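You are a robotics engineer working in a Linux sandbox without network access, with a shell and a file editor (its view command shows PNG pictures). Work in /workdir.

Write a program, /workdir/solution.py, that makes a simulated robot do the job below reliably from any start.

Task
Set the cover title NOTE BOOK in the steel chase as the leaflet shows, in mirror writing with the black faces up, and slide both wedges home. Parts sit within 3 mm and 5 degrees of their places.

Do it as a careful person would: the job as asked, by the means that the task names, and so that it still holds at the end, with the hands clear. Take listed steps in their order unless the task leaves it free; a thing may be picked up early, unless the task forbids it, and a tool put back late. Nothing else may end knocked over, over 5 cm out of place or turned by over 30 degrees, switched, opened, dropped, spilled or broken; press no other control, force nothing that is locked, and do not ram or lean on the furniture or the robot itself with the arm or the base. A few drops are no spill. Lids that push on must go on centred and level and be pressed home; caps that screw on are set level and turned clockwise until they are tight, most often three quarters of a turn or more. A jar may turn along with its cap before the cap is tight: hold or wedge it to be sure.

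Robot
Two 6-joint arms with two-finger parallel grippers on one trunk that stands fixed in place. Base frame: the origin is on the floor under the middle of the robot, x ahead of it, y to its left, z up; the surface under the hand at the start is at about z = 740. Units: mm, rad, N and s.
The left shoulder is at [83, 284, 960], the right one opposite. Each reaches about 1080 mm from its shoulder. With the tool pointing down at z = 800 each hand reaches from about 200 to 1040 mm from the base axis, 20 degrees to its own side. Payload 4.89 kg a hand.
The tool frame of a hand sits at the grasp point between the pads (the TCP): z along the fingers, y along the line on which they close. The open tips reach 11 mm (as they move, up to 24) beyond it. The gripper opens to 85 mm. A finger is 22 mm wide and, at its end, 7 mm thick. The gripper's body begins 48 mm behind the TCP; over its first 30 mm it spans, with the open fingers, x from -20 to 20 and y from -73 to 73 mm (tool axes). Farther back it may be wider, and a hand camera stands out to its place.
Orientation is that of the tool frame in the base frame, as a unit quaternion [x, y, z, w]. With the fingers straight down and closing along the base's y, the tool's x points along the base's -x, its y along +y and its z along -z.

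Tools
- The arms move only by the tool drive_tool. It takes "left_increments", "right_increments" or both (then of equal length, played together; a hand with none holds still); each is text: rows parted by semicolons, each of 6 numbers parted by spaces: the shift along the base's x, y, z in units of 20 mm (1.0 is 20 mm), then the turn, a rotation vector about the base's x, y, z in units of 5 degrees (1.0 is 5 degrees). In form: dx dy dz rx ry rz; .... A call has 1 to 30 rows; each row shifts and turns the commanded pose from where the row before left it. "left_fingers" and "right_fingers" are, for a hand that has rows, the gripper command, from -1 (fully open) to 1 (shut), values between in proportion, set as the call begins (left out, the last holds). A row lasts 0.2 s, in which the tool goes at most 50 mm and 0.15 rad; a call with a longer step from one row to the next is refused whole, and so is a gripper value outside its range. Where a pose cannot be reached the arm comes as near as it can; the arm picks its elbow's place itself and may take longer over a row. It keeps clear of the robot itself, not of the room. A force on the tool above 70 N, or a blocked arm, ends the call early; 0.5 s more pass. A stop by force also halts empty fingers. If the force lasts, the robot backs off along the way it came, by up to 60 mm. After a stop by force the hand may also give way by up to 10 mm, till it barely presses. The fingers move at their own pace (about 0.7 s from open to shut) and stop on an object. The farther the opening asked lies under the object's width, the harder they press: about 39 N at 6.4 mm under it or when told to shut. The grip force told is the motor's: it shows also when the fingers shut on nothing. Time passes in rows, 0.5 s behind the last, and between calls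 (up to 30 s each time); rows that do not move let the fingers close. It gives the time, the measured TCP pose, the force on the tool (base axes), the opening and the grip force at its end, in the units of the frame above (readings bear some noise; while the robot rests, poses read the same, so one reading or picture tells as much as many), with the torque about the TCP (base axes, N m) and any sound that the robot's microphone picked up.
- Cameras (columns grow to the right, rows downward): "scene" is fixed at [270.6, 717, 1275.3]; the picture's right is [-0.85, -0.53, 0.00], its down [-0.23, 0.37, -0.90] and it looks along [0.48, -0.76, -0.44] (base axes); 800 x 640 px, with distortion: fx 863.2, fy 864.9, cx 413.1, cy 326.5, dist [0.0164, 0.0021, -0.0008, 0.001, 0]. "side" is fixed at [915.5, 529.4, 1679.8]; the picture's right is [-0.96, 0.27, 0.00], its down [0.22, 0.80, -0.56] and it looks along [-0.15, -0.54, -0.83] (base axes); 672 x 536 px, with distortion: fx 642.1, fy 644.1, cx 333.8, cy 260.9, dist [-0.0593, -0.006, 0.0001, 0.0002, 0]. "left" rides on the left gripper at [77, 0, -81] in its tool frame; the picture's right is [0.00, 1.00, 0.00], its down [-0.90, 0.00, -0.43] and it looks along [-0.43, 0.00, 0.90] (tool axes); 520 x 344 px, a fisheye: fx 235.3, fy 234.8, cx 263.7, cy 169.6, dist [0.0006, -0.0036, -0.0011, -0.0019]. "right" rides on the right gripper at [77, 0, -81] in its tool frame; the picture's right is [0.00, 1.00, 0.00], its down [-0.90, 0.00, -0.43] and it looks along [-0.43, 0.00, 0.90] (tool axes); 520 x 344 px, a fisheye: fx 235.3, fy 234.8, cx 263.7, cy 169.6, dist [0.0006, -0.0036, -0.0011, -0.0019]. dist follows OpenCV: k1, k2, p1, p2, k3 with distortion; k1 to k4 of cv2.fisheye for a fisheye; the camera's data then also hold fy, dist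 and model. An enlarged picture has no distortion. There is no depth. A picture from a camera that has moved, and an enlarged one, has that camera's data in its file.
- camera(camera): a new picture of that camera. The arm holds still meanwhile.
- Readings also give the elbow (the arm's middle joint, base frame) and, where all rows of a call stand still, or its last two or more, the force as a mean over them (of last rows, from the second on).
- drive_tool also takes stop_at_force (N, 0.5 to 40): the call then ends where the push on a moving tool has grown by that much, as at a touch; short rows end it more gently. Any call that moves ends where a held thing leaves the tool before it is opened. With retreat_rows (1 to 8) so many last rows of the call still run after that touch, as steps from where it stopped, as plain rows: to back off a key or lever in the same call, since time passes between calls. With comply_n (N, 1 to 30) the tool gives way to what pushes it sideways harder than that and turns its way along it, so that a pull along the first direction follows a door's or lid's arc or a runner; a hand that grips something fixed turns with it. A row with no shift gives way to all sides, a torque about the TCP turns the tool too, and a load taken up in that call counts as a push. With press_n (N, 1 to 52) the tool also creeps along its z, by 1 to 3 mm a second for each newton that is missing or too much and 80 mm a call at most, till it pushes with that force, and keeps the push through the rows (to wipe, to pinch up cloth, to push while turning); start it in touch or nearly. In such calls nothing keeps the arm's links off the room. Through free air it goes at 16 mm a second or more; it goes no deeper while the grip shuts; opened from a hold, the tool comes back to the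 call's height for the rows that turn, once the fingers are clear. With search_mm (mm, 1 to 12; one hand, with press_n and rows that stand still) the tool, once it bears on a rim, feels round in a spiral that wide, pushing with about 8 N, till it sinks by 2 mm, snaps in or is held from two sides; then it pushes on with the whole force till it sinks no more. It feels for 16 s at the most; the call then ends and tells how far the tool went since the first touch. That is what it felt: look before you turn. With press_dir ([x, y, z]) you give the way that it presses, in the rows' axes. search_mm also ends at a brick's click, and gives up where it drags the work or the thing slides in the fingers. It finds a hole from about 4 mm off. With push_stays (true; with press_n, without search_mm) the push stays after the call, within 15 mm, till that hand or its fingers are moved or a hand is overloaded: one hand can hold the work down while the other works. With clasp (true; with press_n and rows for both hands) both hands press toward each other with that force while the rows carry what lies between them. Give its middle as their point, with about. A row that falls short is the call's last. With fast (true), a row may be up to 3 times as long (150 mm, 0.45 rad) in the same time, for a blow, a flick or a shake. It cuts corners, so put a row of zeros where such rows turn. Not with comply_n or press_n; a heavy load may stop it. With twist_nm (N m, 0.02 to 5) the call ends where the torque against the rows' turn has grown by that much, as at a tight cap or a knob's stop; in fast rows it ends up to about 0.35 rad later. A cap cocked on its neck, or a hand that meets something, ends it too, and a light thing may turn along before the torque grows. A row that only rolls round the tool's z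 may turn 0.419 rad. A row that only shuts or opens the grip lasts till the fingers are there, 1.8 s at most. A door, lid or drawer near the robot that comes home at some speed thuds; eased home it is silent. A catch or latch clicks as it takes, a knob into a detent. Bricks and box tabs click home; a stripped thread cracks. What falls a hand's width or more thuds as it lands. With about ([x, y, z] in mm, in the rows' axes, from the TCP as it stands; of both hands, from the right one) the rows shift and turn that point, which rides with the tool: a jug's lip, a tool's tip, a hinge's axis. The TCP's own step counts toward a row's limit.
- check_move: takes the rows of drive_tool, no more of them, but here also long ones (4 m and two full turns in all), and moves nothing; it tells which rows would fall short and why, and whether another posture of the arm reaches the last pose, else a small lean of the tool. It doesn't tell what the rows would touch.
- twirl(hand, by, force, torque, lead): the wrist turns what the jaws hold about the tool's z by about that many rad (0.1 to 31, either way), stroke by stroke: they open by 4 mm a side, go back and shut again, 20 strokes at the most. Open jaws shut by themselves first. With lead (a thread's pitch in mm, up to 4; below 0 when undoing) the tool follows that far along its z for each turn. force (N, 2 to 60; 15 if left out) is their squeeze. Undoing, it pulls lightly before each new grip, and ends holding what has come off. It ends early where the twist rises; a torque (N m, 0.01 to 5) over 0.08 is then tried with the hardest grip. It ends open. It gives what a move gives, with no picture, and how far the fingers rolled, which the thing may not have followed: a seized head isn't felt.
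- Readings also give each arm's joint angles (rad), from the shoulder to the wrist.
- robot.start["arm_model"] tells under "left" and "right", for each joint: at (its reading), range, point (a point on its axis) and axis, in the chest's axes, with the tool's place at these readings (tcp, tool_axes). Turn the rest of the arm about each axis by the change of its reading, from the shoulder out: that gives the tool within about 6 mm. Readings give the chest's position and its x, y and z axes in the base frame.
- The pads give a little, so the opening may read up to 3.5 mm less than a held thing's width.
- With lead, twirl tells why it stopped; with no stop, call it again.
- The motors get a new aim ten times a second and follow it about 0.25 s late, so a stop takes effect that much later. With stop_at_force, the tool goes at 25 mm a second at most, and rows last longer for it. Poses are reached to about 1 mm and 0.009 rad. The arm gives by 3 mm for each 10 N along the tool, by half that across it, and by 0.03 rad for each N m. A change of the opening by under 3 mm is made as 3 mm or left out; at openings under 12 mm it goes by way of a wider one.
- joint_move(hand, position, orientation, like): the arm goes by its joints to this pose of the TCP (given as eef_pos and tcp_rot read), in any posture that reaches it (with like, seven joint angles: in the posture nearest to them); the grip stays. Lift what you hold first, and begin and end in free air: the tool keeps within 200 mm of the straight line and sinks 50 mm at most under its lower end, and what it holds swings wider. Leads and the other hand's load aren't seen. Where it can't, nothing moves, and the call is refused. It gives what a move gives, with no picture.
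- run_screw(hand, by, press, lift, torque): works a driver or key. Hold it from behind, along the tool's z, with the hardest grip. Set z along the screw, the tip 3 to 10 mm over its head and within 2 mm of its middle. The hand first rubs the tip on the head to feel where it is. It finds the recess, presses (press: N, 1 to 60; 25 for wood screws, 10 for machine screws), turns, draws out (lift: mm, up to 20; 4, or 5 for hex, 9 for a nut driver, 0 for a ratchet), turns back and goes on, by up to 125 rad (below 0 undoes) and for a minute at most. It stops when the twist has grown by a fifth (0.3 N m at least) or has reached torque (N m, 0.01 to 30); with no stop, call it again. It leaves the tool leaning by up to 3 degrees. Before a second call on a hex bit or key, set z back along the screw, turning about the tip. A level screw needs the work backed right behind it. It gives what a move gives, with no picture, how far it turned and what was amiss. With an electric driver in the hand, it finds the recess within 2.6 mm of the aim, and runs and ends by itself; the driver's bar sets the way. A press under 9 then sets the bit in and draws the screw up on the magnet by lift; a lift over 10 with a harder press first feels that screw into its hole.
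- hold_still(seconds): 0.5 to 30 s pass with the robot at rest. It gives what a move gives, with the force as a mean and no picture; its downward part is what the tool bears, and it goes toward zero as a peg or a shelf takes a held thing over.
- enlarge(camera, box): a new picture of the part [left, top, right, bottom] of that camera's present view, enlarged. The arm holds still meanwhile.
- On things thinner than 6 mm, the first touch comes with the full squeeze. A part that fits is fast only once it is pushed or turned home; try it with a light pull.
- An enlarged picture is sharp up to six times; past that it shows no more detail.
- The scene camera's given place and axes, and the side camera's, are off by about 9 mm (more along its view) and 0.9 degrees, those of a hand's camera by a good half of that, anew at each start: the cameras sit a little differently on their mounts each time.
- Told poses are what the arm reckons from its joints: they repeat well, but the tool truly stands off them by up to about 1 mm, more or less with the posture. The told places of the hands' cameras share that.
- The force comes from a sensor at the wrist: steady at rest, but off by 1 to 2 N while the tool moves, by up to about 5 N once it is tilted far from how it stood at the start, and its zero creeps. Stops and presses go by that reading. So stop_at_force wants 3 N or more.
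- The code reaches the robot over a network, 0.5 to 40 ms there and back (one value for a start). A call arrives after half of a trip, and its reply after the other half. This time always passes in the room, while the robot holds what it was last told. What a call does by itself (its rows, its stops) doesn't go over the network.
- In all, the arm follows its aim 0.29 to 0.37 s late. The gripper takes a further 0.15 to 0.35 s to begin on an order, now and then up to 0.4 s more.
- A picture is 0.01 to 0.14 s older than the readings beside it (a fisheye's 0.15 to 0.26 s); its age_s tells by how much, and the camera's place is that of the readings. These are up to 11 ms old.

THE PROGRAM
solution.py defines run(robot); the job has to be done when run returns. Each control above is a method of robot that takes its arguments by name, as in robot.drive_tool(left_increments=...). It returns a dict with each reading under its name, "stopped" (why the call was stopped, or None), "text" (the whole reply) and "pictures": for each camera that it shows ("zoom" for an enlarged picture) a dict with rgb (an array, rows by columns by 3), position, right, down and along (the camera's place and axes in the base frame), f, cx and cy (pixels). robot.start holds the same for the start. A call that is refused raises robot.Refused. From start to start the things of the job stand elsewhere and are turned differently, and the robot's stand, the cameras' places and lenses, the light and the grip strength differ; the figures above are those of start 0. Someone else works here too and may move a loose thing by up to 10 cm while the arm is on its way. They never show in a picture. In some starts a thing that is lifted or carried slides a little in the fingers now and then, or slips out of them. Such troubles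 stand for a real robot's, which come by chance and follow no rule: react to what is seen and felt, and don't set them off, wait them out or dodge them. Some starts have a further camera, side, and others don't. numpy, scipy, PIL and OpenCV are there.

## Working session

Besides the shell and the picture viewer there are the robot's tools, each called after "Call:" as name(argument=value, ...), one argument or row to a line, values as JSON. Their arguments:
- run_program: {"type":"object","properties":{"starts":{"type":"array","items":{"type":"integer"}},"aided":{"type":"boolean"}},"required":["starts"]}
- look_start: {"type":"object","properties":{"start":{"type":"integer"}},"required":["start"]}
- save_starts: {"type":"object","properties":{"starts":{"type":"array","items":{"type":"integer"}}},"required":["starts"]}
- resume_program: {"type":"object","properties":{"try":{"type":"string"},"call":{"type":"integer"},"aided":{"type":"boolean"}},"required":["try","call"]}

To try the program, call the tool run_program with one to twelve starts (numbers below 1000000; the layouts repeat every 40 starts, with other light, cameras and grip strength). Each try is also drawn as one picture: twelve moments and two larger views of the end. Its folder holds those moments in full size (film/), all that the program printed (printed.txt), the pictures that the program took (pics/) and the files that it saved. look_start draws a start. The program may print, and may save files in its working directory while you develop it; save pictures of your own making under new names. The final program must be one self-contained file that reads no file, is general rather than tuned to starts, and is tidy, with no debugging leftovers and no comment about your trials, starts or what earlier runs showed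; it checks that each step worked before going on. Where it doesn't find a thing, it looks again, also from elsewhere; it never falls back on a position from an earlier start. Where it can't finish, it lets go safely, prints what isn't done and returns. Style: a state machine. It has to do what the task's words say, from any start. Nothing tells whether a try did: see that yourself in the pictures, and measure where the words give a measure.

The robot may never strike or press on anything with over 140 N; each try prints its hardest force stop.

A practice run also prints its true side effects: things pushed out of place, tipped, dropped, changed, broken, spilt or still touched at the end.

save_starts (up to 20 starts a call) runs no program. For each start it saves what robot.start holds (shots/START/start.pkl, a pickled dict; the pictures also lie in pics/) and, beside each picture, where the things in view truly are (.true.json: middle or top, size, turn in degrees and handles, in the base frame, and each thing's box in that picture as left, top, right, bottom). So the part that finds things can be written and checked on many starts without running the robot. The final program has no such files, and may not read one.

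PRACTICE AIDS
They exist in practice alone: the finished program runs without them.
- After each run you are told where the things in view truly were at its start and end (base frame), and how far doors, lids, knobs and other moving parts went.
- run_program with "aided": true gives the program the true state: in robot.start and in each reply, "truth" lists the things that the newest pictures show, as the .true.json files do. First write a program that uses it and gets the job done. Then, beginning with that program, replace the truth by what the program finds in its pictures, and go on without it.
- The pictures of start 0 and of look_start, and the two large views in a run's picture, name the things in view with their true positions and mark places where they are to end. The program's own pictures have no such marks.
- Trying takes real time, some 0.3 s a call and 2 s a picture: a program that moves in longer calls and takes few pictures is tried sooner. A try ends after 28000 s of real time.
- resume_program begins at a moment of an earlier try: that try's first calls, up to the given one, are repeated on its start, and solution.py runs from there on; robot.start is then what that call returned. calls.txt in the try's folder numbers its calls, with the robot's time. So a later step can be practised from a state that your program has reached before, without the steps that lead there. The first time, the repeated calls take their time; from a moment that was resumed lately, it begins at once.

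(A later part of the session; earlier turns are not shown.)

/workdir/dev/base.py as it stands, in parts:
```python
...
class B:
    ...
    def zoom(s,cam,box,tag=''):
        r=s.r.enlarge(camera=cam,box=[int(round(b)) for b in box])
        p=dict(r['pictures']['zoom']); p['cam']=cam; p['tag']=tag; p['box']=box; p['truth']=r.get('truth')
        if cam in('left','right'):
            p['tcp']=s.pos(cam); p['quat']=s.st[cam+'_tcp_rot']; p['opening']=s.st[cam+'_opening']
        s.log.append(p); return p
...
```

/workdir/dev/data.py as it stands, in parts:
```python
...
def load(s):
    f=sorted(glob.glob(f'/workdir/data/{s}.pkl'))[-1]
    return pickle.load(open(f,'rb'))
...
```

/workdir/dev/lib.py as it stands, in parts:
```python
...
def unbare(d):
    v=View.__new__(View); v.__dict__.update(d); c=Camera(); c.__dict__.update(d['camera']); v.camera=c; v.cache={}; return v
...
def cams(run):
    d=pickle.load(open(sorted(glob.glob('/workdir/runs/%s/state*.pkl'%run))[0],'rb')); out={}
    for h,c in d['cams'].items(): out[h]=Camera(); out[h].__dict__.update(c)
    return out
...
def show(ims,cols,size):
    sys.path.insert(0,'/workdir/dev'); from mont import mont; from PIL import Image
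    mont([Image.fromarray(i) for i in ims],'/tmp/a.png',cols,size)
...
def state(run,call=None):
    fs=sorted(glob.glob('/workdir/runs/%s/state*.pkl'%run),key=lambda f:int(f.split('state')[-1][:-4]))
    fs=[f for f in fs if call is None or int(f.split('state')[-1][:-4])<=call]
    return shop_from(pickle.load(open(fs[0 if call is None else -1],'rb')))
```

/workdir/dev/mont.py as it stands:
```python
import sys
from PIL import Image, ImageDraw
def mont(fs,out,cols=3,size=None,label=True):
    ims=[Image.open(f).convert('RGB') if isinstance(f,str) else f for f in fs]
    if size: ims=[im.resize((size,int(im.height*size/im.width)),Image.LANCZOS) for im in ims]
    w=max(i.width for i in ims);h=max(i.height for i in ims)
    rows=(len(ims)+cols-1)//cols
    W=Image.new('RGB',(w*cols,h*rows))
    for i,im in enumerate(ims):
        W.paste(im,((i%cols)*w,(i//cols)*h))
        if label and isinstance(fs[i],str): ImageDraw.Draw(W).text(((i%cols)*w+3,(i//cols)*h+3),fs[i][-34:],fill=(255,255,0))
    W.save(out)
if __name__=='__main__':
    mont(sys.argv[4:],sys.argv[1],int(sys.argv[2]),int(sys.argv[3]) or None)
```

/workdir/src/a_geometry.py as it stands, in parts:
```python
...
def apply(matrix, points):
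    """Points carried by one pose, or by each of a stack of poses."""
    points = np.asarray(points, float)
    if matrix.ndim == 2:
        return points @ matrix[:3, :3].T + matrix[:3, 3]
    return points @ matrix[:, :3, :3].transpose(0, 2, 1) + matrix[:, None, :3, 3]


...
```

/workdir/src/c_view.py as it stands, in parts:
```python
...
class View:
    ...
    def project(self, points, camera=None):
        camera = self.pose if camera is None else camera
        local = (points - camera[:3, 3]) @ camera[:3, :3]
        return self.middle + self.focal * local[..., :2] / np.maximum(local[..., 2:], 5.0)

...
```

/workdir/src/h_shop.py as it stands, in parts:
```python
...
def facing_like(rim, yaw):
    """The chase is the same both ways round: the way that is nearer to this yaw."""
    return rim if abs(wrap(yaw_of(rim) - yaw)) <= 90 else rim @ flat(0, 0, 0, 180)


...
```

Call:
run_program(
  starts=[32,74,35,19,26,33,7,12,28,31],
  aided=true,
)

```text
start 32: the program ran to its end; ended at 1297 s after 611 calls; force stops 0; side effects: none; picture: runs/016_start32/film.png
truly, at the start (base frame, mm): steel chase middle [731.0, -220.0, 761.0], turned -90.0 degrees; long beech bar middle [844.0, -557.0, 761.0], turned -177.0 degrees; short beech block middle [585.0, -446.0, 756.0], turned -56.0 degrees; lead spacer middle [632.0, 61.0, 761.0], turned -120.0 degrees; brass letter e middle [717.0, 20.0, 764.0], turned -175.0 degrees; brass letter t middle [815.0, 172.0, 764.0], turned -11.0 degrees; brass letter o middle [885.0, 131.0, 764.0], turned -30.0 degrees; brass letter n middle [583.0, -52.0, 753.0], turned 99.0 degrees; lead spacer middle [850.0, 67.0, 761.0], turned -168.0 degrees; brass letter k middle [794.0, -41.0, 764.0],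 turned 75.0 degrees; brass letter o middle [922.0, 84.0, 764.0], turned 126.0 degrees; brass letter o middle [574.0, -213.0, 752.0], turned 88.0 degrees; brass letter b middle [741.0, -77.0, 764.0], turned 148.0 degrees; brass line rule middle [830.0, -482.0, 764.0], turned 112.0 degrees; short tapered stick middle [571.0, -264.0, 750.0], turned -128.0 degrees; long tapered stick middle [761.0, -460.0, 761.0], turned -90.0 degrees
truly, at the end (base frame, mm): steel chase middle [731.0, -220.0, 761.0], turned -90.0 degrees; long beech bar middle [786.0, -201.0, 768.0], turned -90.0 degrees; short beech block middle [747.0, -150.0, 768.0], turned -90.0 degrees; lead spacer middle [764.0, -173.0, 768.0], turned -90.0 degrees; brass letter e middle [764.0, -190.0, 771.0], turned -90.0 degrees; brass letter t middle [764.0, -209.0, 771.0], turned -90.0 degrees; brass letter o middle [730.0, -238.0, 771.0], turned -90.0 degrees; brass letter n middle [764.0, -255.0, 771.0], turned -90.0 degrees; lead spacer middle [730.0, -173.0, 768.0], turned 90.0 degrees; brass letter k middle [730.0, -194.0, 771.0], turned -90.0 degrees; brass letter o middle [730.0, -216.0, 771.0], turned -90.0 degrees; brass letter o middle [764.0, -231.0, 771.0], turned 90.0 degrees; brass letter b middle [730.0, -259.0, 771.0], turned -90.0 degrees; brass line rule middle [747.0, -215.0, 771.0], turned 90.0 degrees; short tapered stick middle [757.0, -279.0, 768.0], turned -90.0 degrees; long tapered stick middle [697.0, -201.0, 768.0], turned -90.0 degrees
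The forme is set and locked.

start 74: the program ran to its end; ended at 1264 s after 602 calls; force stops 0; side effects: none; picture: runs/016_start74/film.png
truly, at the start (base frame, mm): steel chase middle [640.0, -108.0, 761.0], turned -89.0 degrees; long beech bar middle [809.0, -357.0, 761.0], turned -164.0 degrees; short beech block middle [518.0, -317.0, 761.0], turned -145.0 degrees; lead spacer middle [487.0, 1.0, 753.0], turned 114.0 degrees; brass letter e middle [769.0, 303.0, 764.0], turned 108.0 degrees; brass letter t middle [649.0, 188.0, 764.0], turned 16.0 degrees; brass letter o middle [754.0, 174.0, 764.0], turned 124.0 degrees; brass letter n middle [516.0, 135.0, 764.0], turned -48.0 degrees; lead spacer middle [796.0, 237.0, 761.0], turned 52.0 degrees; brass letter k middle [713.0, 120.0, 764.0], turned -19.0 degrees; brass letter o middle [660.0, 278.0, 764.0], turned -32.0 degrees; brass letter o middle [571.0, 125.0, 764.0], turned 114.0 degrees; brass letter b middle [728.0, 231.0, 764.0], turned -15.0 degrees; brass line rule middle [663.0, -419.0, 764.0], turned 151.0 degrees; short tapered stick middle [485.0, -171.0, 750.0], turned 94.0 degrees; long tapered stick middle [661.0, -310.0, 761.0], turned -90.0 degrees
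truly, at the end (base frame, mm): steel chase middle [640.0, -108.0, 761.0], turned -89.0 degrees; long beech bar middle [695.0, -89.0, 768.0], turned -89.0 degrees; short beech block middle [655.0, -37.0, 768.0], turned 91.0 degrees; lead spacer middle [638.0, -61.0, 768.0], turned -89.0 degrees; brass letter e middle [672.0, -78.0, 771.0], turned -89.0 degrees; brass letter t middle [672.0, -97.0, 771.0], turned -89.0 degrees; brass letter o middle [639.0, -104.0, 771.0], turned 91.0 degrees; brass letter n middle [673.0, -142.0, 771.0], turned -89.0 degrees; lead spacer middle [672.0, -61.0, 768.0], turned -89.0 degrees; brass letter k middle [639.0, -82.0, 771.0], turned -89.0 degrees; brass letter o middle [639.0, -126.0, 771.0], turned 91.0 degrees; brass letter o middle [673.0, -118.0, 771.0], turned 91.0 degrees; brass letter b middle [640.0, -147.0, 771.0], turned -89.0 degrees; brass line rule middle [656.0, -104.0, 771.0], turned 91.0 degrees; short tapered stick middle [667.0, -166.0, 768.0], turned -89.0 degrees; long tapered stick middle [606.0, -89.0, 768.0], turned -89.0 degrees
The forme is set and locked.

start 35: the program ran to its end; ended at 1186 s after 562 calls; force stops 0; side effects: none; picture: runs/016_start35/film.png
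truly, at the start (base frame, mm): steel chase middle [681.0, -270.0, 761.0], turned -90.0 degrees; long beech bar middle [840.0, -497.0, 761.0], turned -111.0 degrees; short beech block middle [537.0, -333.0, 755.0], turned 39.0 degrees; lead spacer middle [539.0, 33.0, 748.0], turned -29.0 degrees; brass letter e middle [738.0, 4.0, 764.0], turned -94.0 degrees; brass letter t middle [825.0, 6.0, 764.0], turned 29.0 degrees; brass letter o middle [688.0, 77.0, 764.0], turned 116.0 degrees; brass letter n middle [541.0, -20.0, 753.0], turned 70.0 degrees; lead spacer middle [892.0, 1.0, 749.0], turned 180.0 degrees; brass letter k middle [730.0, -114.0, 764.0], turned -44.0 degrees; brass letter o middle [685.0, 4.0, 764.0], turned 10.0 degrees; brass letter o middle [533.0, -239.0, 752.0], turned -172.0 degrees; brass letter b middle [811.0, 76.0, 764.0], turned -16.0 degrees; brass line rule middle [771.0, -510.0, 764.0], turned -90.0 degrees; short tapered stick middle [531.0, -435.0, 749.0], turned 17.0 degrees; long tapered stick middle [662.0, -600.0, 761.0], turned -145.0 degrees
truly, at the end (base frame, mm): steel chase middle [681.0, -270.0, 761.0], turned -90.0 degrees; long beech bar middle [736.0, -251.0, 768.0], turned 90.0 degrees; short beech block middle [697.0, -200.0, 768.0], turned -90.0 degrees; lead spacer middle [714.0, -223.0, 768.0], turned -90.0 degrees; brass letter e middle [714.0, -240.0, 771.0], turned -90.0 degrees; brass letter t middle [714.0, -259.0, 771.0], turned -90.0 degrees; brass letter o middle [680.0, -288.0, 771.0], turned -90.0 degrees; brass letter n middle [714.0, -305.0, 771.0], turned 90.0 degrees; lead spacer middle [680.0, -223.0, 768.0], turned 90.0 degrees; brass letter k middle [680.0, -243.0, 771.0], turned -90.0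 degrees; brass letter o middle [680.0, -266.0, 771.0], turned 90.0 degrees; brass letter o middle [714.0, -281.0, 771.0], turned 90.0 degrees; brass letter b middle [680.0, -309.0, 771.0], turned -90.0 degrees; brass line rule middle [697.0, -265.0, 771.0], turned 90.0 degrees; short tapered stick middle [707.0, -329.0, 768.0], turned -90.0 degrees; long tapered stick middle [647.0, -251.0, 768.0], turned -90.0 degrees
The forme is set and locked.

start 19: the program ran to its end; ended at 1266 s after 577 calls; force stops 0; side effects: none; picture: runs/016_start19/film.png
truly, at the start (base frame, mm): steel chase middle [731.0, -220.0, 761.0], turned -90.0 degrees; long beech bar middle [761.0, -379.0, 761.0], turned -164.0 degrees; short beech block middle [618.0, -466.0, 761.0], turned -42.0 degrees; lead spacer middle [699.0, 160.0, 761.0], turned 114.0 degrees; brass letter e middle [901.0, 116.0, 764.0], turned -101.0 degrees; brass letter t middle [812.0, 77.0, 764.0], turned -119.0 degrees; brass letter o middle [958.0, 37.0, 751.0], turned 119.0 degrees; brass letter n middle [593.0, 96.0, 752.0], turned -91.0 degrees; lead spacer middle [741.0, 55.0, 761.0], turned -22.0 degrees; brass letter k middle [895.0, -76.0, 764.0], turned 62.0 degrees; brass letter o middle [760.0, 169.0, 764.0], turned -158.0 degrees; brass letter o middle [578.0, 2.0, 752.0], turned -36.0 degrees; brass letter b middle [857.0, 69.0, 764.0], turned -75.0 degrees; brass line rule middle [816.0, -493.0, 764.0], turned -102.0 degrees; short tapered stick middle [569.0, -327.0, 749.0], turned -115.0 degrees; long tapered stick middle [719.0, -505.0, 761.0], turned 115.0 degrees
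truly, at the end (base frame, mm): steel chase middle [731.0, -220.0, 761.0], turned -90.0 degrees; long beech bar middle [786.0, -201.0, 768.0], turned -90.0 degrees; short beech block middle [747.0, -150.0, 768.0], turned 90.0 degrees; lead spacer middle [730.0, -173.0, 768.0], turned 90.0 degrees; brass letter e middle [764.0, -191.0, 771.0], turned -90.0 degrees; brass letter t middle [764.0, -210.0, 771.0], turned -90.0 degrees; brass letter o middle [730.0, -216.0, 771.0], turned 90.0 degrees; brass letter n middle [764.0, -255.0, 771.0], turned -90.0 degrees; lead spacer middle [764.0, -173.0, 768.0], turned 90.0 degrees; brass letter k middle [730.0, -194.0, 771.0], turned -90.0 degrees; brass letter o middle [730.0, -238.0, 771.0], turned -90.0 degrees; brass letter o middle [764.0, -231.0, 771.0], turned 90.0 degrees; brass letter b middle [730.0, -259.0, 771.0], turned -90.0 degrees; brass line rule middle [747.0, -216.0, 771.0], turned 90.0 degrees; short tapered stick middle [757.0, -279.0, 768.0], turned -90.0 degrees; long tapered stick middle [697.0, -201.0, 768.0], turned -90.0 degrees
The forme is set and locked.

start 26: the program ran to its end; ended at 1316 s after 629 calls; force stops 0; side effects: none; picture: runs/016_start26/film.png
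truly, at the start (base frame, mm): steel chase middle [781.0, -120.0, 761.0], turned -90.0 degrees; long beech bar middle [906.0, -381.0, 761.0], turned -87.0 degrees; short beech block middle [735.0, -278.0, 761.0], turned 110.0 degrees; lead spacer middle [756.0, 216.0, 761.0], turned -110.0 degrees; brass letter e middle [870.0, 186.0, 764.0], turned 8.0 degrees; brass letter t middle [771.0, 22.0, 764.0], turned 56.0 degrees; brass letter o middle [881.0, 247.0, 764.0], turned -129.0 degrees; brass letter n middle [665.0, -75.0, 764.0], turned -32.0 degrees; lead spacer middle [797.0, 99.0, 761.0], turned 24.0 degrees; brass letter k middle [944.0, -26.0, 764.0], turned -25.0 degrees; brass letter o middle [954.0, 221.0, 764.0], turned -121.0 degrees; brass letter o middle [647.0, -5.0, 758.0], turned 123.0 degrees; brass letter b middle [966.0, 161.0, 764.0], turned 63.0 degrees; brass line rule middle [871.0, -360.0, 764.0], turned -90.0 degrees; short tapered stick middle [650.0, -293.0, 749.0], turned 11.0 degrees; long tapered stick middle [811.0, -360.0, 761.0], turned -90.0 degrees
truly, at the end (base frame, mm): steel chase middle [781.0, -120.0, 761.0], turned -90.0 degrees; long beech bar middle [836.0, -101.0, 768.0], turned 90.0 degrees; short beech block middle [797.0, -50.0, 768.0], turned -90.0 degrees; lead spacer middle [780.0, -73.0, 768.0], turned -90.0 degrees; brass letter e middle [814.0, -90.0, 771.0], turned -90.0 degrees; brass letter t middle [814.0, -109.0, 771.0], turned -90.0 degrees; brass letter o middle [814.0, -131.0, 771.0], turned 90.0 degrees; brass letter n middle [814.0, -155.0, 771.0], turned -90.0 degrees; lead spacer middle [814.0, -73.0, 768.0], turned 90.0 degrees; brass letter k middle [780.0, -93.0, 771.0], turned -90.0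 degrees; brass letter o middle [780.0, -116.0, 771.0], turned -90.0 degrees; brass letter o middle [780.0, -138.0, 771.0], turned 90.0 degrees; brass letter b middle [780.0, -159.0, 771.0], turned -90.0 degrees; brass line rule middle [797.0, -115.0, 771.0], turned 90.0 degrees; short tapered stick middle [807.0, -179.0, 768.0], turned -90.0 degrees; long tapered stick middle [747.0, -101.0, 768.0], turned -90.0 degrees
The forme is set and locked.

start 33: the program ran to its end; ended at 1261 s after 612 calls; force stops 0; side effects: none; picture: runs/016_start33/film.png
truly, at the start (base frame, mm): steel chase middle [781.0, -270.0, 761.0], turned -90.0 degrees; long beech bar middle [987.0, -561.0, 760.0], turned 51.0 degrees; short beech block middle [704.0, -507.0, 761.0], turned -177.0 degrees; lead spacer middle [641.0, 25.0, 748.0], turned -161.0 degrees; brass letter e middle [866.0, 105.0, 764.0], turned 79.0 degrees; brass letter t middle [803.0, 62.0, 764.0], turned 38.0 degrees; brass letter o middle [897.0, 61.0, 764.0], turned 47.0 degrees; brass letter n middle [633.0, -268.0, 753.0], turned -21.0 degrees; lead spacer middle [888.0, -43.0, 761.0], turned -43.0 degrees; brass letter k middle [904.0, -380.0, 764.0], turned -106.0 degrees; brass letter o middle [820.0, -24.0, 764.0], turned 85.0 degrees; brass letter o middle [670.0, -418.0, 764.0], turned 11.0 degrees; brass letter b middle [932.0, -34.0, 764.0], turned 104.0 degrees; brass line rule middle [871.0, -510.0, 764.0], turned -90.0 degrees; short tapered stick middle [666.0, -588.0, 761.0], turned -50.0 degrees; long tapered stick middle [771.0, -569.0, 761.0], turned -98.0 degrees
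truly, at the end (base frame, mm): steel chase middle [781.0, -270.0, 761.0], turned -90.0 degrees; long beech bar middle [836.0, -251.0, 768.0], turned -90.0 degrees; short beech block middle [797.0, -200.0, 768.0], turned 90.0 degrees; lead spacer middle [780.0, -223.0, 768.0], turned 90.0 degrees; brass letter e middle [814.0, -240.0, 771.0], turned -90.0 degrees; brass letter t middle [814.0, -259.0, 771.0], turned -90.0 degrees; brass letter o middle [780.0, -266.0, 771.0], turned -90.0 degrees; brass letter n middle [814.0, -305.0, 771.0], turned 90.0 degrees; lead spacer middle [814.0, -223.0, 768.0], turned 90.0 degrees; brass letter k middle [780.0, -243.0, 771.0], turned -90.0 degrees; brass letter o middle [780.0, -288.0, 771.0], turned -90.0 degrees; brass letter o middle [814.0, -281.0, 771.0], turned 90.0 degrees; brass letter b middle [780.0, -309.0, 771.0], turned -90.0 degrees; brass line rule middle [797.0, -265.0, 771.0], turned 90.0 degrees; short tapered stick middle [807.0, -329.0, 768.0], turned -90.0 degrees; long tapered stick middle [747.0, -251.0, 768.0], turned -90.0 degrees
The forme is set and locked.

start 7: the program ran to its end; ended at 1538 s after 685 calls; force stops 0; side effects: none; picture: runs/016_start7/film.png
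truly, at the start (base frame, mm): steel chase middle [715.0, -55.0, 761.0], turned 87.0 degrees; long beech bar middle [881.0, -310.0, 761.0], turned -90.0 degrees; short beech block middle [591.0, -335.0, 755.0], turned -162.0 degrees; lead spacer middle [594.0, 140.0, 749.0], turned 176.0 degrees; brass letter e middle [880.0, 214.0, 764.0], turned -69.0 degrees; brass letter t middle [961.0, 206.0, 753.0], turned 99.0 degrees; brass letter o middle [756.0, 85.0, 764.0], turned 69.0 degrees; brass letter n middle [582.0, 206.0, 753.0], turned -67.0 degrees; lead spacer middle [823.0, 265.0, 761.0], turned 3.0 degrees; brass letter k middle [860.0, 29.0, 764.0], turned 45.0 degrees; brass letter o middle [871.0, 263.0, 764.0], turned -81.0 degrees; brass letter o middle [573.0, -107.0, 752.0], turned -150.0 degrees; brass letter b middle [837.0, 184.0, 764.0], turned -73.0 degrees; brass line rule middle [927.0, -392.0, 764.0], turned 81.0 degrees; short tapered stick middle [663.0, -225.0, 761.0], turned 101.0 degrees; long tapered stick middle [762.0, -393.0, 761.0], turned -3.0 degrees
truly, at the end (base frame, mm): steel chase middle [715.0, -55.0, 761.0], turned 87.0 degrees; long beech bar middle [771.0, -39.0, 768.0], turned 87.0 degrees; short beech block middle [734.0, 14.0, 768.0], turned 87.0 degrees; lead spacer middle [750.0, -10.0, 768.0], turned -93.0 degrees; brass letter e middle [749.0, -27.0, 771.0], turned -93.0 degrees; brass letter t middle [748.0, -46.0, 771.0], turned -93.0 degrees; brass letter o middle [747.0, -67.0, 771.0], turned 87.0 degrees; brass letter n middle [746.0, -91.0, 771.0], turned 87.0 degrees; lead spacer middle [716.0, -8.0, 768.0], turned -93.0 degrees; brass letter k middle [715.0, -28.0, 771.0], turned -93.0 degrees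; brass letter o middle [713.0, -73.0, 771.0], turned -93.0 degrees; brass letter o middle [714.0, -51.0, 771.0], turned 87.0 degrees; brass letter b middle [712.0, -94.0, 771.0], turned -93.0 degrees; brass line rule middle [731.0, -51.0, 771.0], turned 87.0 degrees; short tapered stick middle [738.0, -115.0, 768.0], turned -93.0 degrees; long tapered stick middle [682.0, -34.0, 768.0], turned -93.0 degrees
The forme is set and locked.

start 12: the program ran to its end; ended at 1073 s after 533 calls; force stops 0; side effects: none; picture: runs/016_start12/film.png
truly, at the start (base frame, mm): steel chase middle [677.0, -289.0, 761.0], turned -19.0 degrees; long beech bar middle [831.0, -510.0, 761.0], turned -90.0 degrees; short beech block middle [568.0, -446.0, 761.0], turned 24.0 degrees; lead spacer middle [597.0, -127.0, 761.0], turned -70.0 degrees; brass letter e middle [870.0, -24.0, 764.0], turned -100.0 degrees; brass letter t middle [807.0, -22.0, 764.0], turned -29.0 degrees; brass letter o middle [733.0, 73.0, 764.0], turned 153.0 degrees; brass letter n middle [525.0, -166.0, 752.0], turned -173.0 degrees; lead spacer middle [667.0, 15.0, 761.0], turned 52.0 degrees; brass letter k middle [816.0, -120.0, 764.0], turned -111.0 degrees; brass letter o middle [826.0, 53.0, 764.0], turned -60.0 degrees; brass letter o middle [524.0, -12.0, 752.0], turned -17.0 degrees; brass letter b middle [712.0, 32.0, 764.0], turned 80.0 degrees; brass line rule middle [771.0, -510.0, 764.0], turned -90.0 degrees; short tapered stick middle [622.0, -582.0, 761.0], turned 51.0 degrees; long tapered stick middle [710.0, -510.0, 761.0], turned -90.0 degrees
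truly, at the end (base frame, mm): steel chase middle [677.0, -289.0, 761.0], turned -19.0 degrees; long beech bar middle [677.0, -231.0, 768.0], turned -19.0 degrees; short beech block middle [616.0, -251.0, 768.0], turned -19.0 degrees; lead spacer middle [643.0, -243.0, 768.0], turned -19.0 degrees; brass letter e middle [660.0, -249.0, 771.0], turned -19.0 degrees; brass letter t middle [678.0, -255.0, 771.0], turned -19.0 degrees; brass letter o middle [673.0, -289.0, 771.0], turned -19.0 degrees; brass letter n middle [721.0, -270.0, 771.0], turned 161.0 degrees; lead spacer middle [632.0, -275.0, 768.0], turned 161.0 degrees; brass letter k middle [652.0, -281.0, 771.0], turned -19.0 degrees; brass letter o middle [694.0, -296.0, 771.0], turned -19.0 degrees; brass letter o middle [698.0, -262.0, 771.0], turned -19.0 degrees; brass letter b middle [713.0, -302.0, 771.0], turned -19.0 degrees; brass line rule middle [678.0, -273.0, 771.0], turned -19.0 degrees; short tapered stick middle [741.0, -283.0, 768.0], turned -19.0 degrees; long tapered stick middle [648.0, -315.0, 768.0], turned -19.0 degrees
The forme is set and locked.

start 28: the program ran to its end; ended at 1382 s after 649 calls; force stops 0; side effects: none; picture: runs/016_start28/film.png
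truly, at the start (base frame, mm): steel chase middle [780.0, -236.0, 761.0], turned -177.0 degrees; long beech bar middle [971.0, -526.0, 761.0], turned 107.0 degrees; short beech block middle [623.0, -272.0, 749.0], turned -120.0 degrees; lead spacer middle [667.0, 17.0, 761.0], turned -167.0 degrees; brass letter e middle [917.0, 114.0, 764.0], turned 118.0 degrees; brass letter t middle [797.0, -14.0, 764.0], turned -60.0 degrees; brass letter o middle [854.0, 158.0, 764.0], turned 2.0 degrees; brass letter n middle [644.0, 85.0, 757.0], turned -33.0 degrees; lead spacer middle [772.0, 173.0, 761.0], turned 101.0 degrees; brass letter k middle [951.0, -199.0, 764.0], turned -126.0 degrees; brass letter o middle [781.0, 56.0, 764.0], turned 173.0 degrees; brass letter o middle [638.0, -113.0, 751.0], turned 21.0 degrees; brass letter b middle [804.0, -90.0, 764.0], turned -157.0 degrees; brass line rule middle [808.0, -351.0, 764.0], turned 179.0 degrees; short tapered stick middle [668.0, -537.0, 761.0], turned -45.0 degrees; long tapered stick middle [807.0, -577.0, 761.0], turned -66.0 degrees
truly, at the end (base frame, mm): steel chase middle [780.0, -236.0, 761.0], turned -177.0 degrees; long beech bar middle [801.0, -290.0, 768.0], turned -177.0 degrees; short beech block middle [851.0, -249.0, 768.0], turned -177.0 degrees; lead spacer middle [828.0, -266.0, 768.0], turned -177.0 degrees; brass letter e middle [811.0, -267.0, 771.0], turned -177.0 degrees; brass letter t middle [792.0, -268.0, 771.0], turned -177.0 degrees; brass letter o middle [762.0, -236.0, 771.0], turned -177.0 degrees; brass letter n middle [747.0, -270.0, 771.0], turned -177.0 degrees; lead spacer middle [827.0, -233.0, 768.0], turned 3.0 degrees; brass letter k middle [807.0, -234.0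, 771.0], turned -177.0 degrees; brass letter o middle [784.0, -235.0, 771.0], turned 3.0 degrees; brass letter o middle [771.0, -269.0, 771.0], turned -177.0 degrees; brass letter b middle [741.0, -237.0, 771.0], turned -177.0 degrees; brass line rule middle [785.0, -252.0, 771.0], turned -177.0 degrees; short tapered stick middle [723.0, -265.0, 768.0], turned -177.0 degrees; long tapered stick middle [798.0, -201.0, 768.0], turned -177.0 degrees
The forme is set and locked.

start 31: the program ran to its end; ended at 1255 s after 588 calls; force stops 0; side effects: none; picture: runs/016_start31/film.png
truly, at the start (base frame, mm): steel chase middle [616.0, -301.0, 761.0], turned 176.0 degrees; long beech bar middle [760.0, -540.0, 761.0], turned -97.0 degrees; short beech block middle [514.0, -465.0, 761.0], turned 163.0 degrees; lead spacer middle [575.0, -10.0, 761.0], turned -37.0 degrees; brass letter e middle [813.0, -7.0, 764.0], turned -51.0 degrees; brass letter t middle [659.0, -131.0, 764.0], turned 157.0 degrees; brass letter o middle [752.0, 120.0, 764.0], turned -124.0 degrees; brass letter n middle [486.0, 61.0, 753.0], turned 74.0 degrees; lead spacer middle [618.0, 86.0, 761.0], turned 77.0 degrees; brass letter k middle [774.0, -124.0, 764.0], turned -94.0 degrees; brass letter o middle [783.0, 38.0, 764.0], turned 82.0 degrees; brass letter o middle [596.0, -148.0, 764.0], turned -134.0 degrees; brass letter b middle [856.0, 24.0, 749.0], turned 157.0 degrees; brass line rule middle [721.0, -510.0, 764.0], turned -90.0 degrees; short tapered stick middle [525.0, -561.0, 761.0], turned -89.0 degrees; long tapered stick middle [661.0, -510.0, 761.0], turned -90.0 degrees
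truly, at the end (base frame, mm): steel chase middle [616.0, -301.0, 761.0], turned 176.0 degrees; long beech bar middle [602.0, -244.0, 768.0], turned 176.0 degrees; short beech block middle [547.0, -279.0, 768.0], turned 176.0 degrees; lead spacer middle [572.0, -265.0, 768.0], turned 176.0 degrees; brass letter e middle [589.0, -266.0, 771.0], turned -4.0 degrees; brass letter t middle [608.0, -268.0, 771.0], turned -4.0 degrees; brass letter o middle [634.0, -303.0, 771.0], turned -4.0 degrees; brass letter n middle [654.0, -271.0, 771.0], turned -4.0 degrees; lead spacer middle [570.0, -298.0, 768.0], turned 176.0 degrees; brass letter k middle [590.0, -300.0, 771.0], turned -4.0 degrees; brass letter o middle [612.0, -301.0, 771.0], turned -4.0 degrees; brass letter o middle [630.0, -269.0, 771.0], turned 176.0 degrees; brass letter b middle [655.0, -305.0, 771.0], turned -4.0 degrees; brass line rule middle [613.0, -285.0, 771.0], turned 176.0 degrees; short tapered stick middle [677.0, -279.0, 768.0], turned -4.0 degrees; long tapered stick middle [595.0, -333.0, 768.0], turned -4.0 degrees
The forme is set and locked.
```

View /workdir/runs/016_start7/film.png

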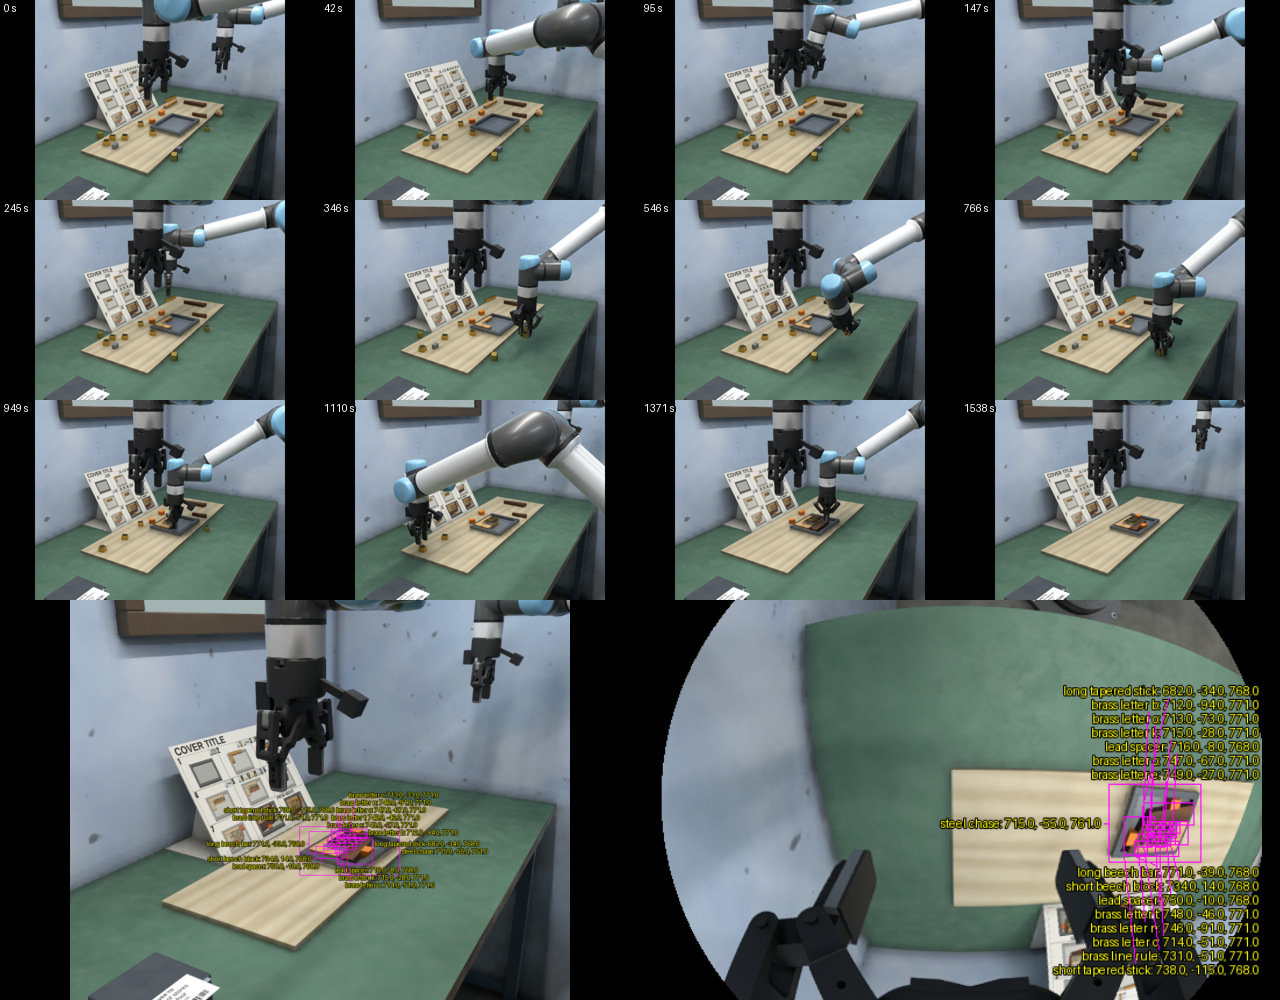

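```bash
cd /workdir; for r in runs/016_start*; do echo "== $r"; grep -E "TROUBLE|NOT at|ADOPT|DRAG|SLID|trial|END|CRASH|rim |SEARCH" $r/log.txt | cut -c1-125 | sed 's/  */ /g'; done | head -120
```

```text
== runs/016_start12
[83] TROUBLE in pick : the fingers did not close on the part
[88] SEARCH
[120] TROUBLE in carry : the part slipped out of the fingers
[125] SEARCH
[533] END calls 533 pics 116 sim 1072.5 real 1244 cpu 113 troubles 2
== runs/016_start19
[105] rim does not stay
[256] (trial)
[258] (trial)
[260] (trial)
[271] rim does not stay
[341] (trial)
[343] (trial)
[345] (trial)
[444] rim does not stay
[500] rim does not stay
[553] rim does not stay
[567] rim moved [-0.8 0.9] 0.0
[577] END calls 577 pics 127 sim 1265.7 real 1546 cpu 215 troubles 0
== runs/016_start26
[55] SEARCH
[88] rim does not stay
[105] rim moved [-1.6 -1.4] 0.0
[488] TROUBLE in pick : the fingers did not close on the part
[493] SEARCH
[497] (trial)
[503] DRAG [ 626.1 -299.8 751.1] 1
[629] END calls 629 pics 136 sim 1316.2 real 1486 cpu 137 troubles 1
== runs/016_start28
[103] SEARCH
[110] SEARCH
[116] SEARCH
[122] (trial)
[124] (trial)
[126] (trial)
[128] (trial)
[132] SEARCH
[314] SEARCH
[342] (trial)
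[344] (trial)
[346] (trial)
[349] (trial)
[354] SEARCH
[649] END calls 649 pics 149 sim 1381.9 real 1582 cpu 159 troubles 0
== runs/016_start31
[351] TROUBLE in pick : the part slipped out of the fingers
[357] SEARCH
[451] TROUBLE in carry : the part slipped out of the fingers
[456] SEARCH
[588] END calls 588 pics 128 sim 1254.9 real 1473 cpu 143 troubles 2
== runs/016_start32
[369] SLID [ 0.4 -0.2 4.9] [-0.1 23.1 -0.1] | T o d[ 2.2 -0.1 -3.2] yaw-0.1 tilt 1
[494] (trial)
[602] rim moved [1.2 0.2] 0.1
[611] END calls 611 pics 131 sim 1297.0 real 1511 cpu 147 troubles 0
== runs/016_start33
[60] SLID [ 7. 0.2 10.2] [-0. 9.3 -0.4] | T bar d[ -0.1 2.3 -11.2] yaw-0.0 tilt 0
[307] TROUBLE in pick : the fingers did not close on the part
[312] SEARCH
[318] SEARCH
[427] rim does not stay
[463] (trial)
[612] END calls 612 pics 132 sim 1261.0 real 1441 cpu 139 troubles 1
== runs/016_start35
[184] rim does not stay
[234] SLID [ 2.6 -0.4 -5.1] [-0. 8.4 0.3] | T n d[-5.7 2.9 1.9] yaw-0.2 tilt 0
[403] TROUBLE in carry : the part slipped out of the fingers
[408] SEARCH
[417] TROUBLE in carry : the part slipped out of the fingers
[422] SEARCH
[453] (trial)
[562] END calls 562 pics 122 sim 1185.7 real 1376 cpu 126 troubles 2
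== runs/016_start7
[164] rim does not stay
[192] SEARCH
[221] SLID [3.2 0.6 0.4] [ 0.1 29. 0.3] | T t d[-3.3 0.1 -2.3] yaw-0.1 tilt 0
[223] SLID [-6.8 -0.1 7.3] [ 0. -11.9 -0.8] | T t d[-0. 1.9 -8. ] yaw+0.6 tilt 61
[241] SLID [ 2.9 0.5 -1.7] [ 0. 22.4 -0.5] | T t d[-3.7 0.1 -0.8] yaw+0.4 tilt 1
[685] END calls 685 pics 150 sim 1538.1 real 1673 cpu 174 troubles 0
== runs/016_start74
[602] END calls 602 pics 127 sim 1263.8 real 1473 cpu 135 troubles 0
```

```bash
cd /workdir; export OMP_NUM_THREADS=1 OPENBLAS_NUM_THREADS=1; cat > /tmp/t.py <<'EOF'
import sys; sys.path.insert(0,'/workdir/dev')
from lib import *
ims=[]
for run,yaw in (('016_start32',-90),('016_start7',87),('016_start31',176)):
    f=sorted(glob.glob('/workdir/runs/%s/*_calib.pkl'%run))[0]
    views,rim=pickle.load(open(f,'rb')); w=state(run); rim=facing_like(w.rim,yaw)
    for k in (0,2):
        v=unbare(views[k]); v.camera=cams(run)['right']
        g=np.dstack(np.meshgrid(np.linspace(-115,115,690),np.linspace(95,-95,570)))
        P=apply(rim,np.dstack([g,np.zeros(g.shape[:2])]).reshape(-1,3)).reshape(570,690,3)
        px=v.project(P).astype(np.float32)
        im=cv2.remap(v.rgb,px,None,cv2.INTER_CUBIC); ims.append(np.clip(im*1.5,0,255).astype(np.uint8))
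ims=ims[0::2]+ims[1::2]
show(ims,3,460)
EOF
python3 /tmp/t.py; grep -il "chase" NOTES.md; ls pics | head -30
```

```text
NOTES.md
```

View /tmp/a.png

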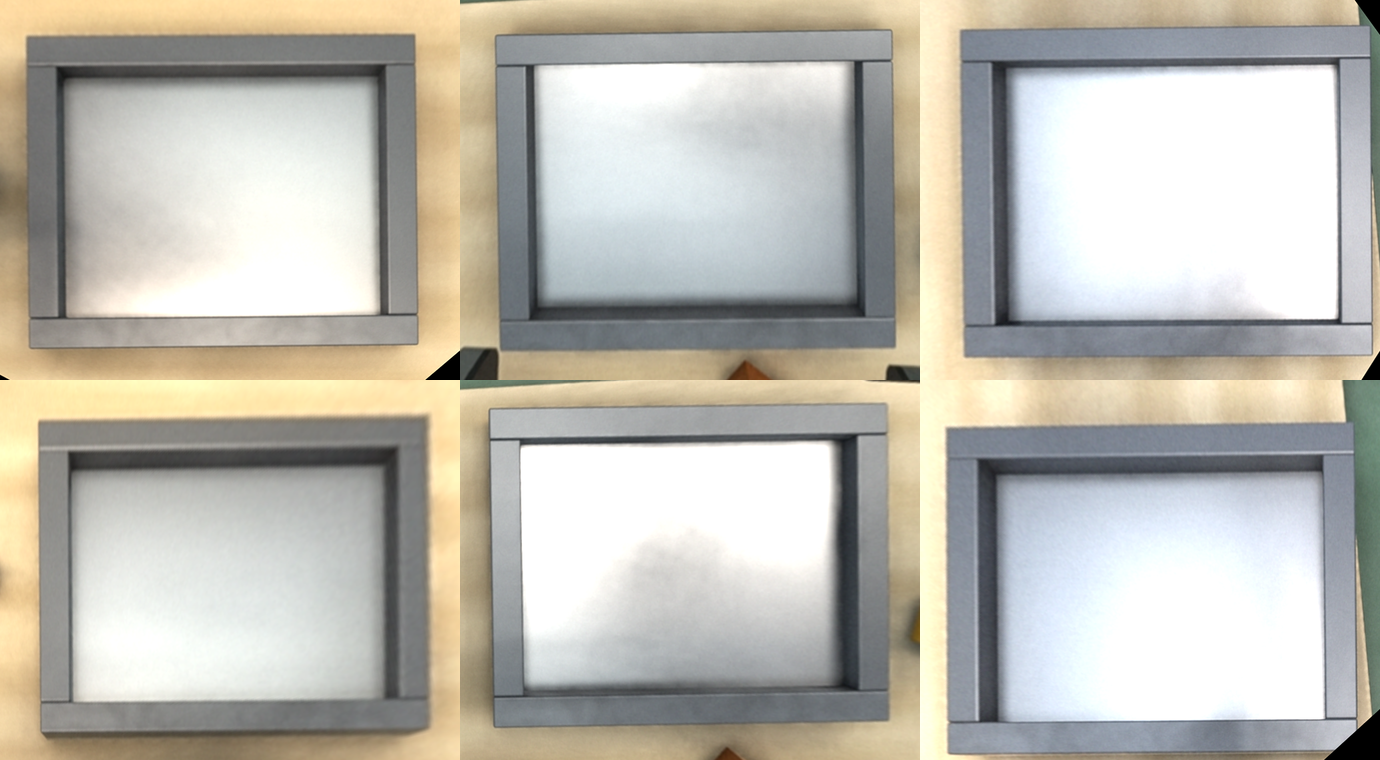

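```bash
cd /workdir; python3 - <<'EOF'
import json,glob
out=[]
for s in range(40):
    for f in sorted(glob.glob('shots/%d/**/*.true.json'%s,recursive=True)):
        T=json.load(open(f)); T=T if isinstance(T,list) else T.get('things',T)
        c=[t for t in T if 'chase' in t['name']]
        if c: out.append((s,round(c[0]['yaw']))); last=c[0]; break
print([o for o in out if o[1]!=-90]); print(last)
EOF
ls data | head -50; ls runs/003_start0 runs/003_start0/pics runs/004_start0/pics | head -60
```

```text
[(0, 76), (1, -88), (5, 180), (7, 87), (12, -19), (28, -177), (31, 176), (34, -89)]
{'name': 'steel chase', 'centre': [681.0, -70.0, 761.0], 'size': [202.0, 162.0, 19.0], 'yaw': -90.0, 'tilt': 0, 'foot_top_z': [752.0, 771.0], 'box': [42, 119, 128, 201]}
0.pkl
13.pkl
25.pkl
27.pkl
29.pkl
34.pkl
runs/003_start0:
calls.txt
film
film.png
pics
printed.txt
solution.py

runs/003_start0/pics:
000_left.json
000_left.png
000_right.json
000_right.png
000_scene.json
000_scene.png
000_side.json
000_side.png
001_zoom.json
001_zoom.png
002_zoom.json
002_zoom.png
004_right.json
004_right.png
005_zoom.json
005_zoom.png

runs/004_start0/pics:
000_left.json
000_left.png
000_right.json
000_right.png
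000_scene.json
000_scene.png
000_side.json
000_side.png
002_right.json
002_right.png
003_zoom.json
003_zoom.png
004_zoom.json
004_zoom.png
005_zoom.json
005_zoom.png
006_zoom.json
006_zoom.png
007_zoom.json
007_zoom.png
008_zoom.json
008_zoom.png
```

```bash
cd /workdir; python3 - <<'EOF'
import sys,glob; sys.path.insert(0,'dev')
from mont import mont; from PIL import Image
fs=sorted(glob.glob('runs/004_start0/pics/*zoom.png'))[:6]
print(fs)
mont([Image.open(f).convert('RGB') for f in fs],'/tmp/a.png',3,460)
EOF
```

```text
['runs/004_start0/pics/003_zoom.png', 'runs/004_start0/pics/004_zoom.png', 'runs/004_start0/pics/005_zoom.png', 'runs/004_start0/pics/006_zoom.png', 'runs/004_start0/pics/007_zoom.png', 'runs/004_start0/pics/008_zoom.png']
```

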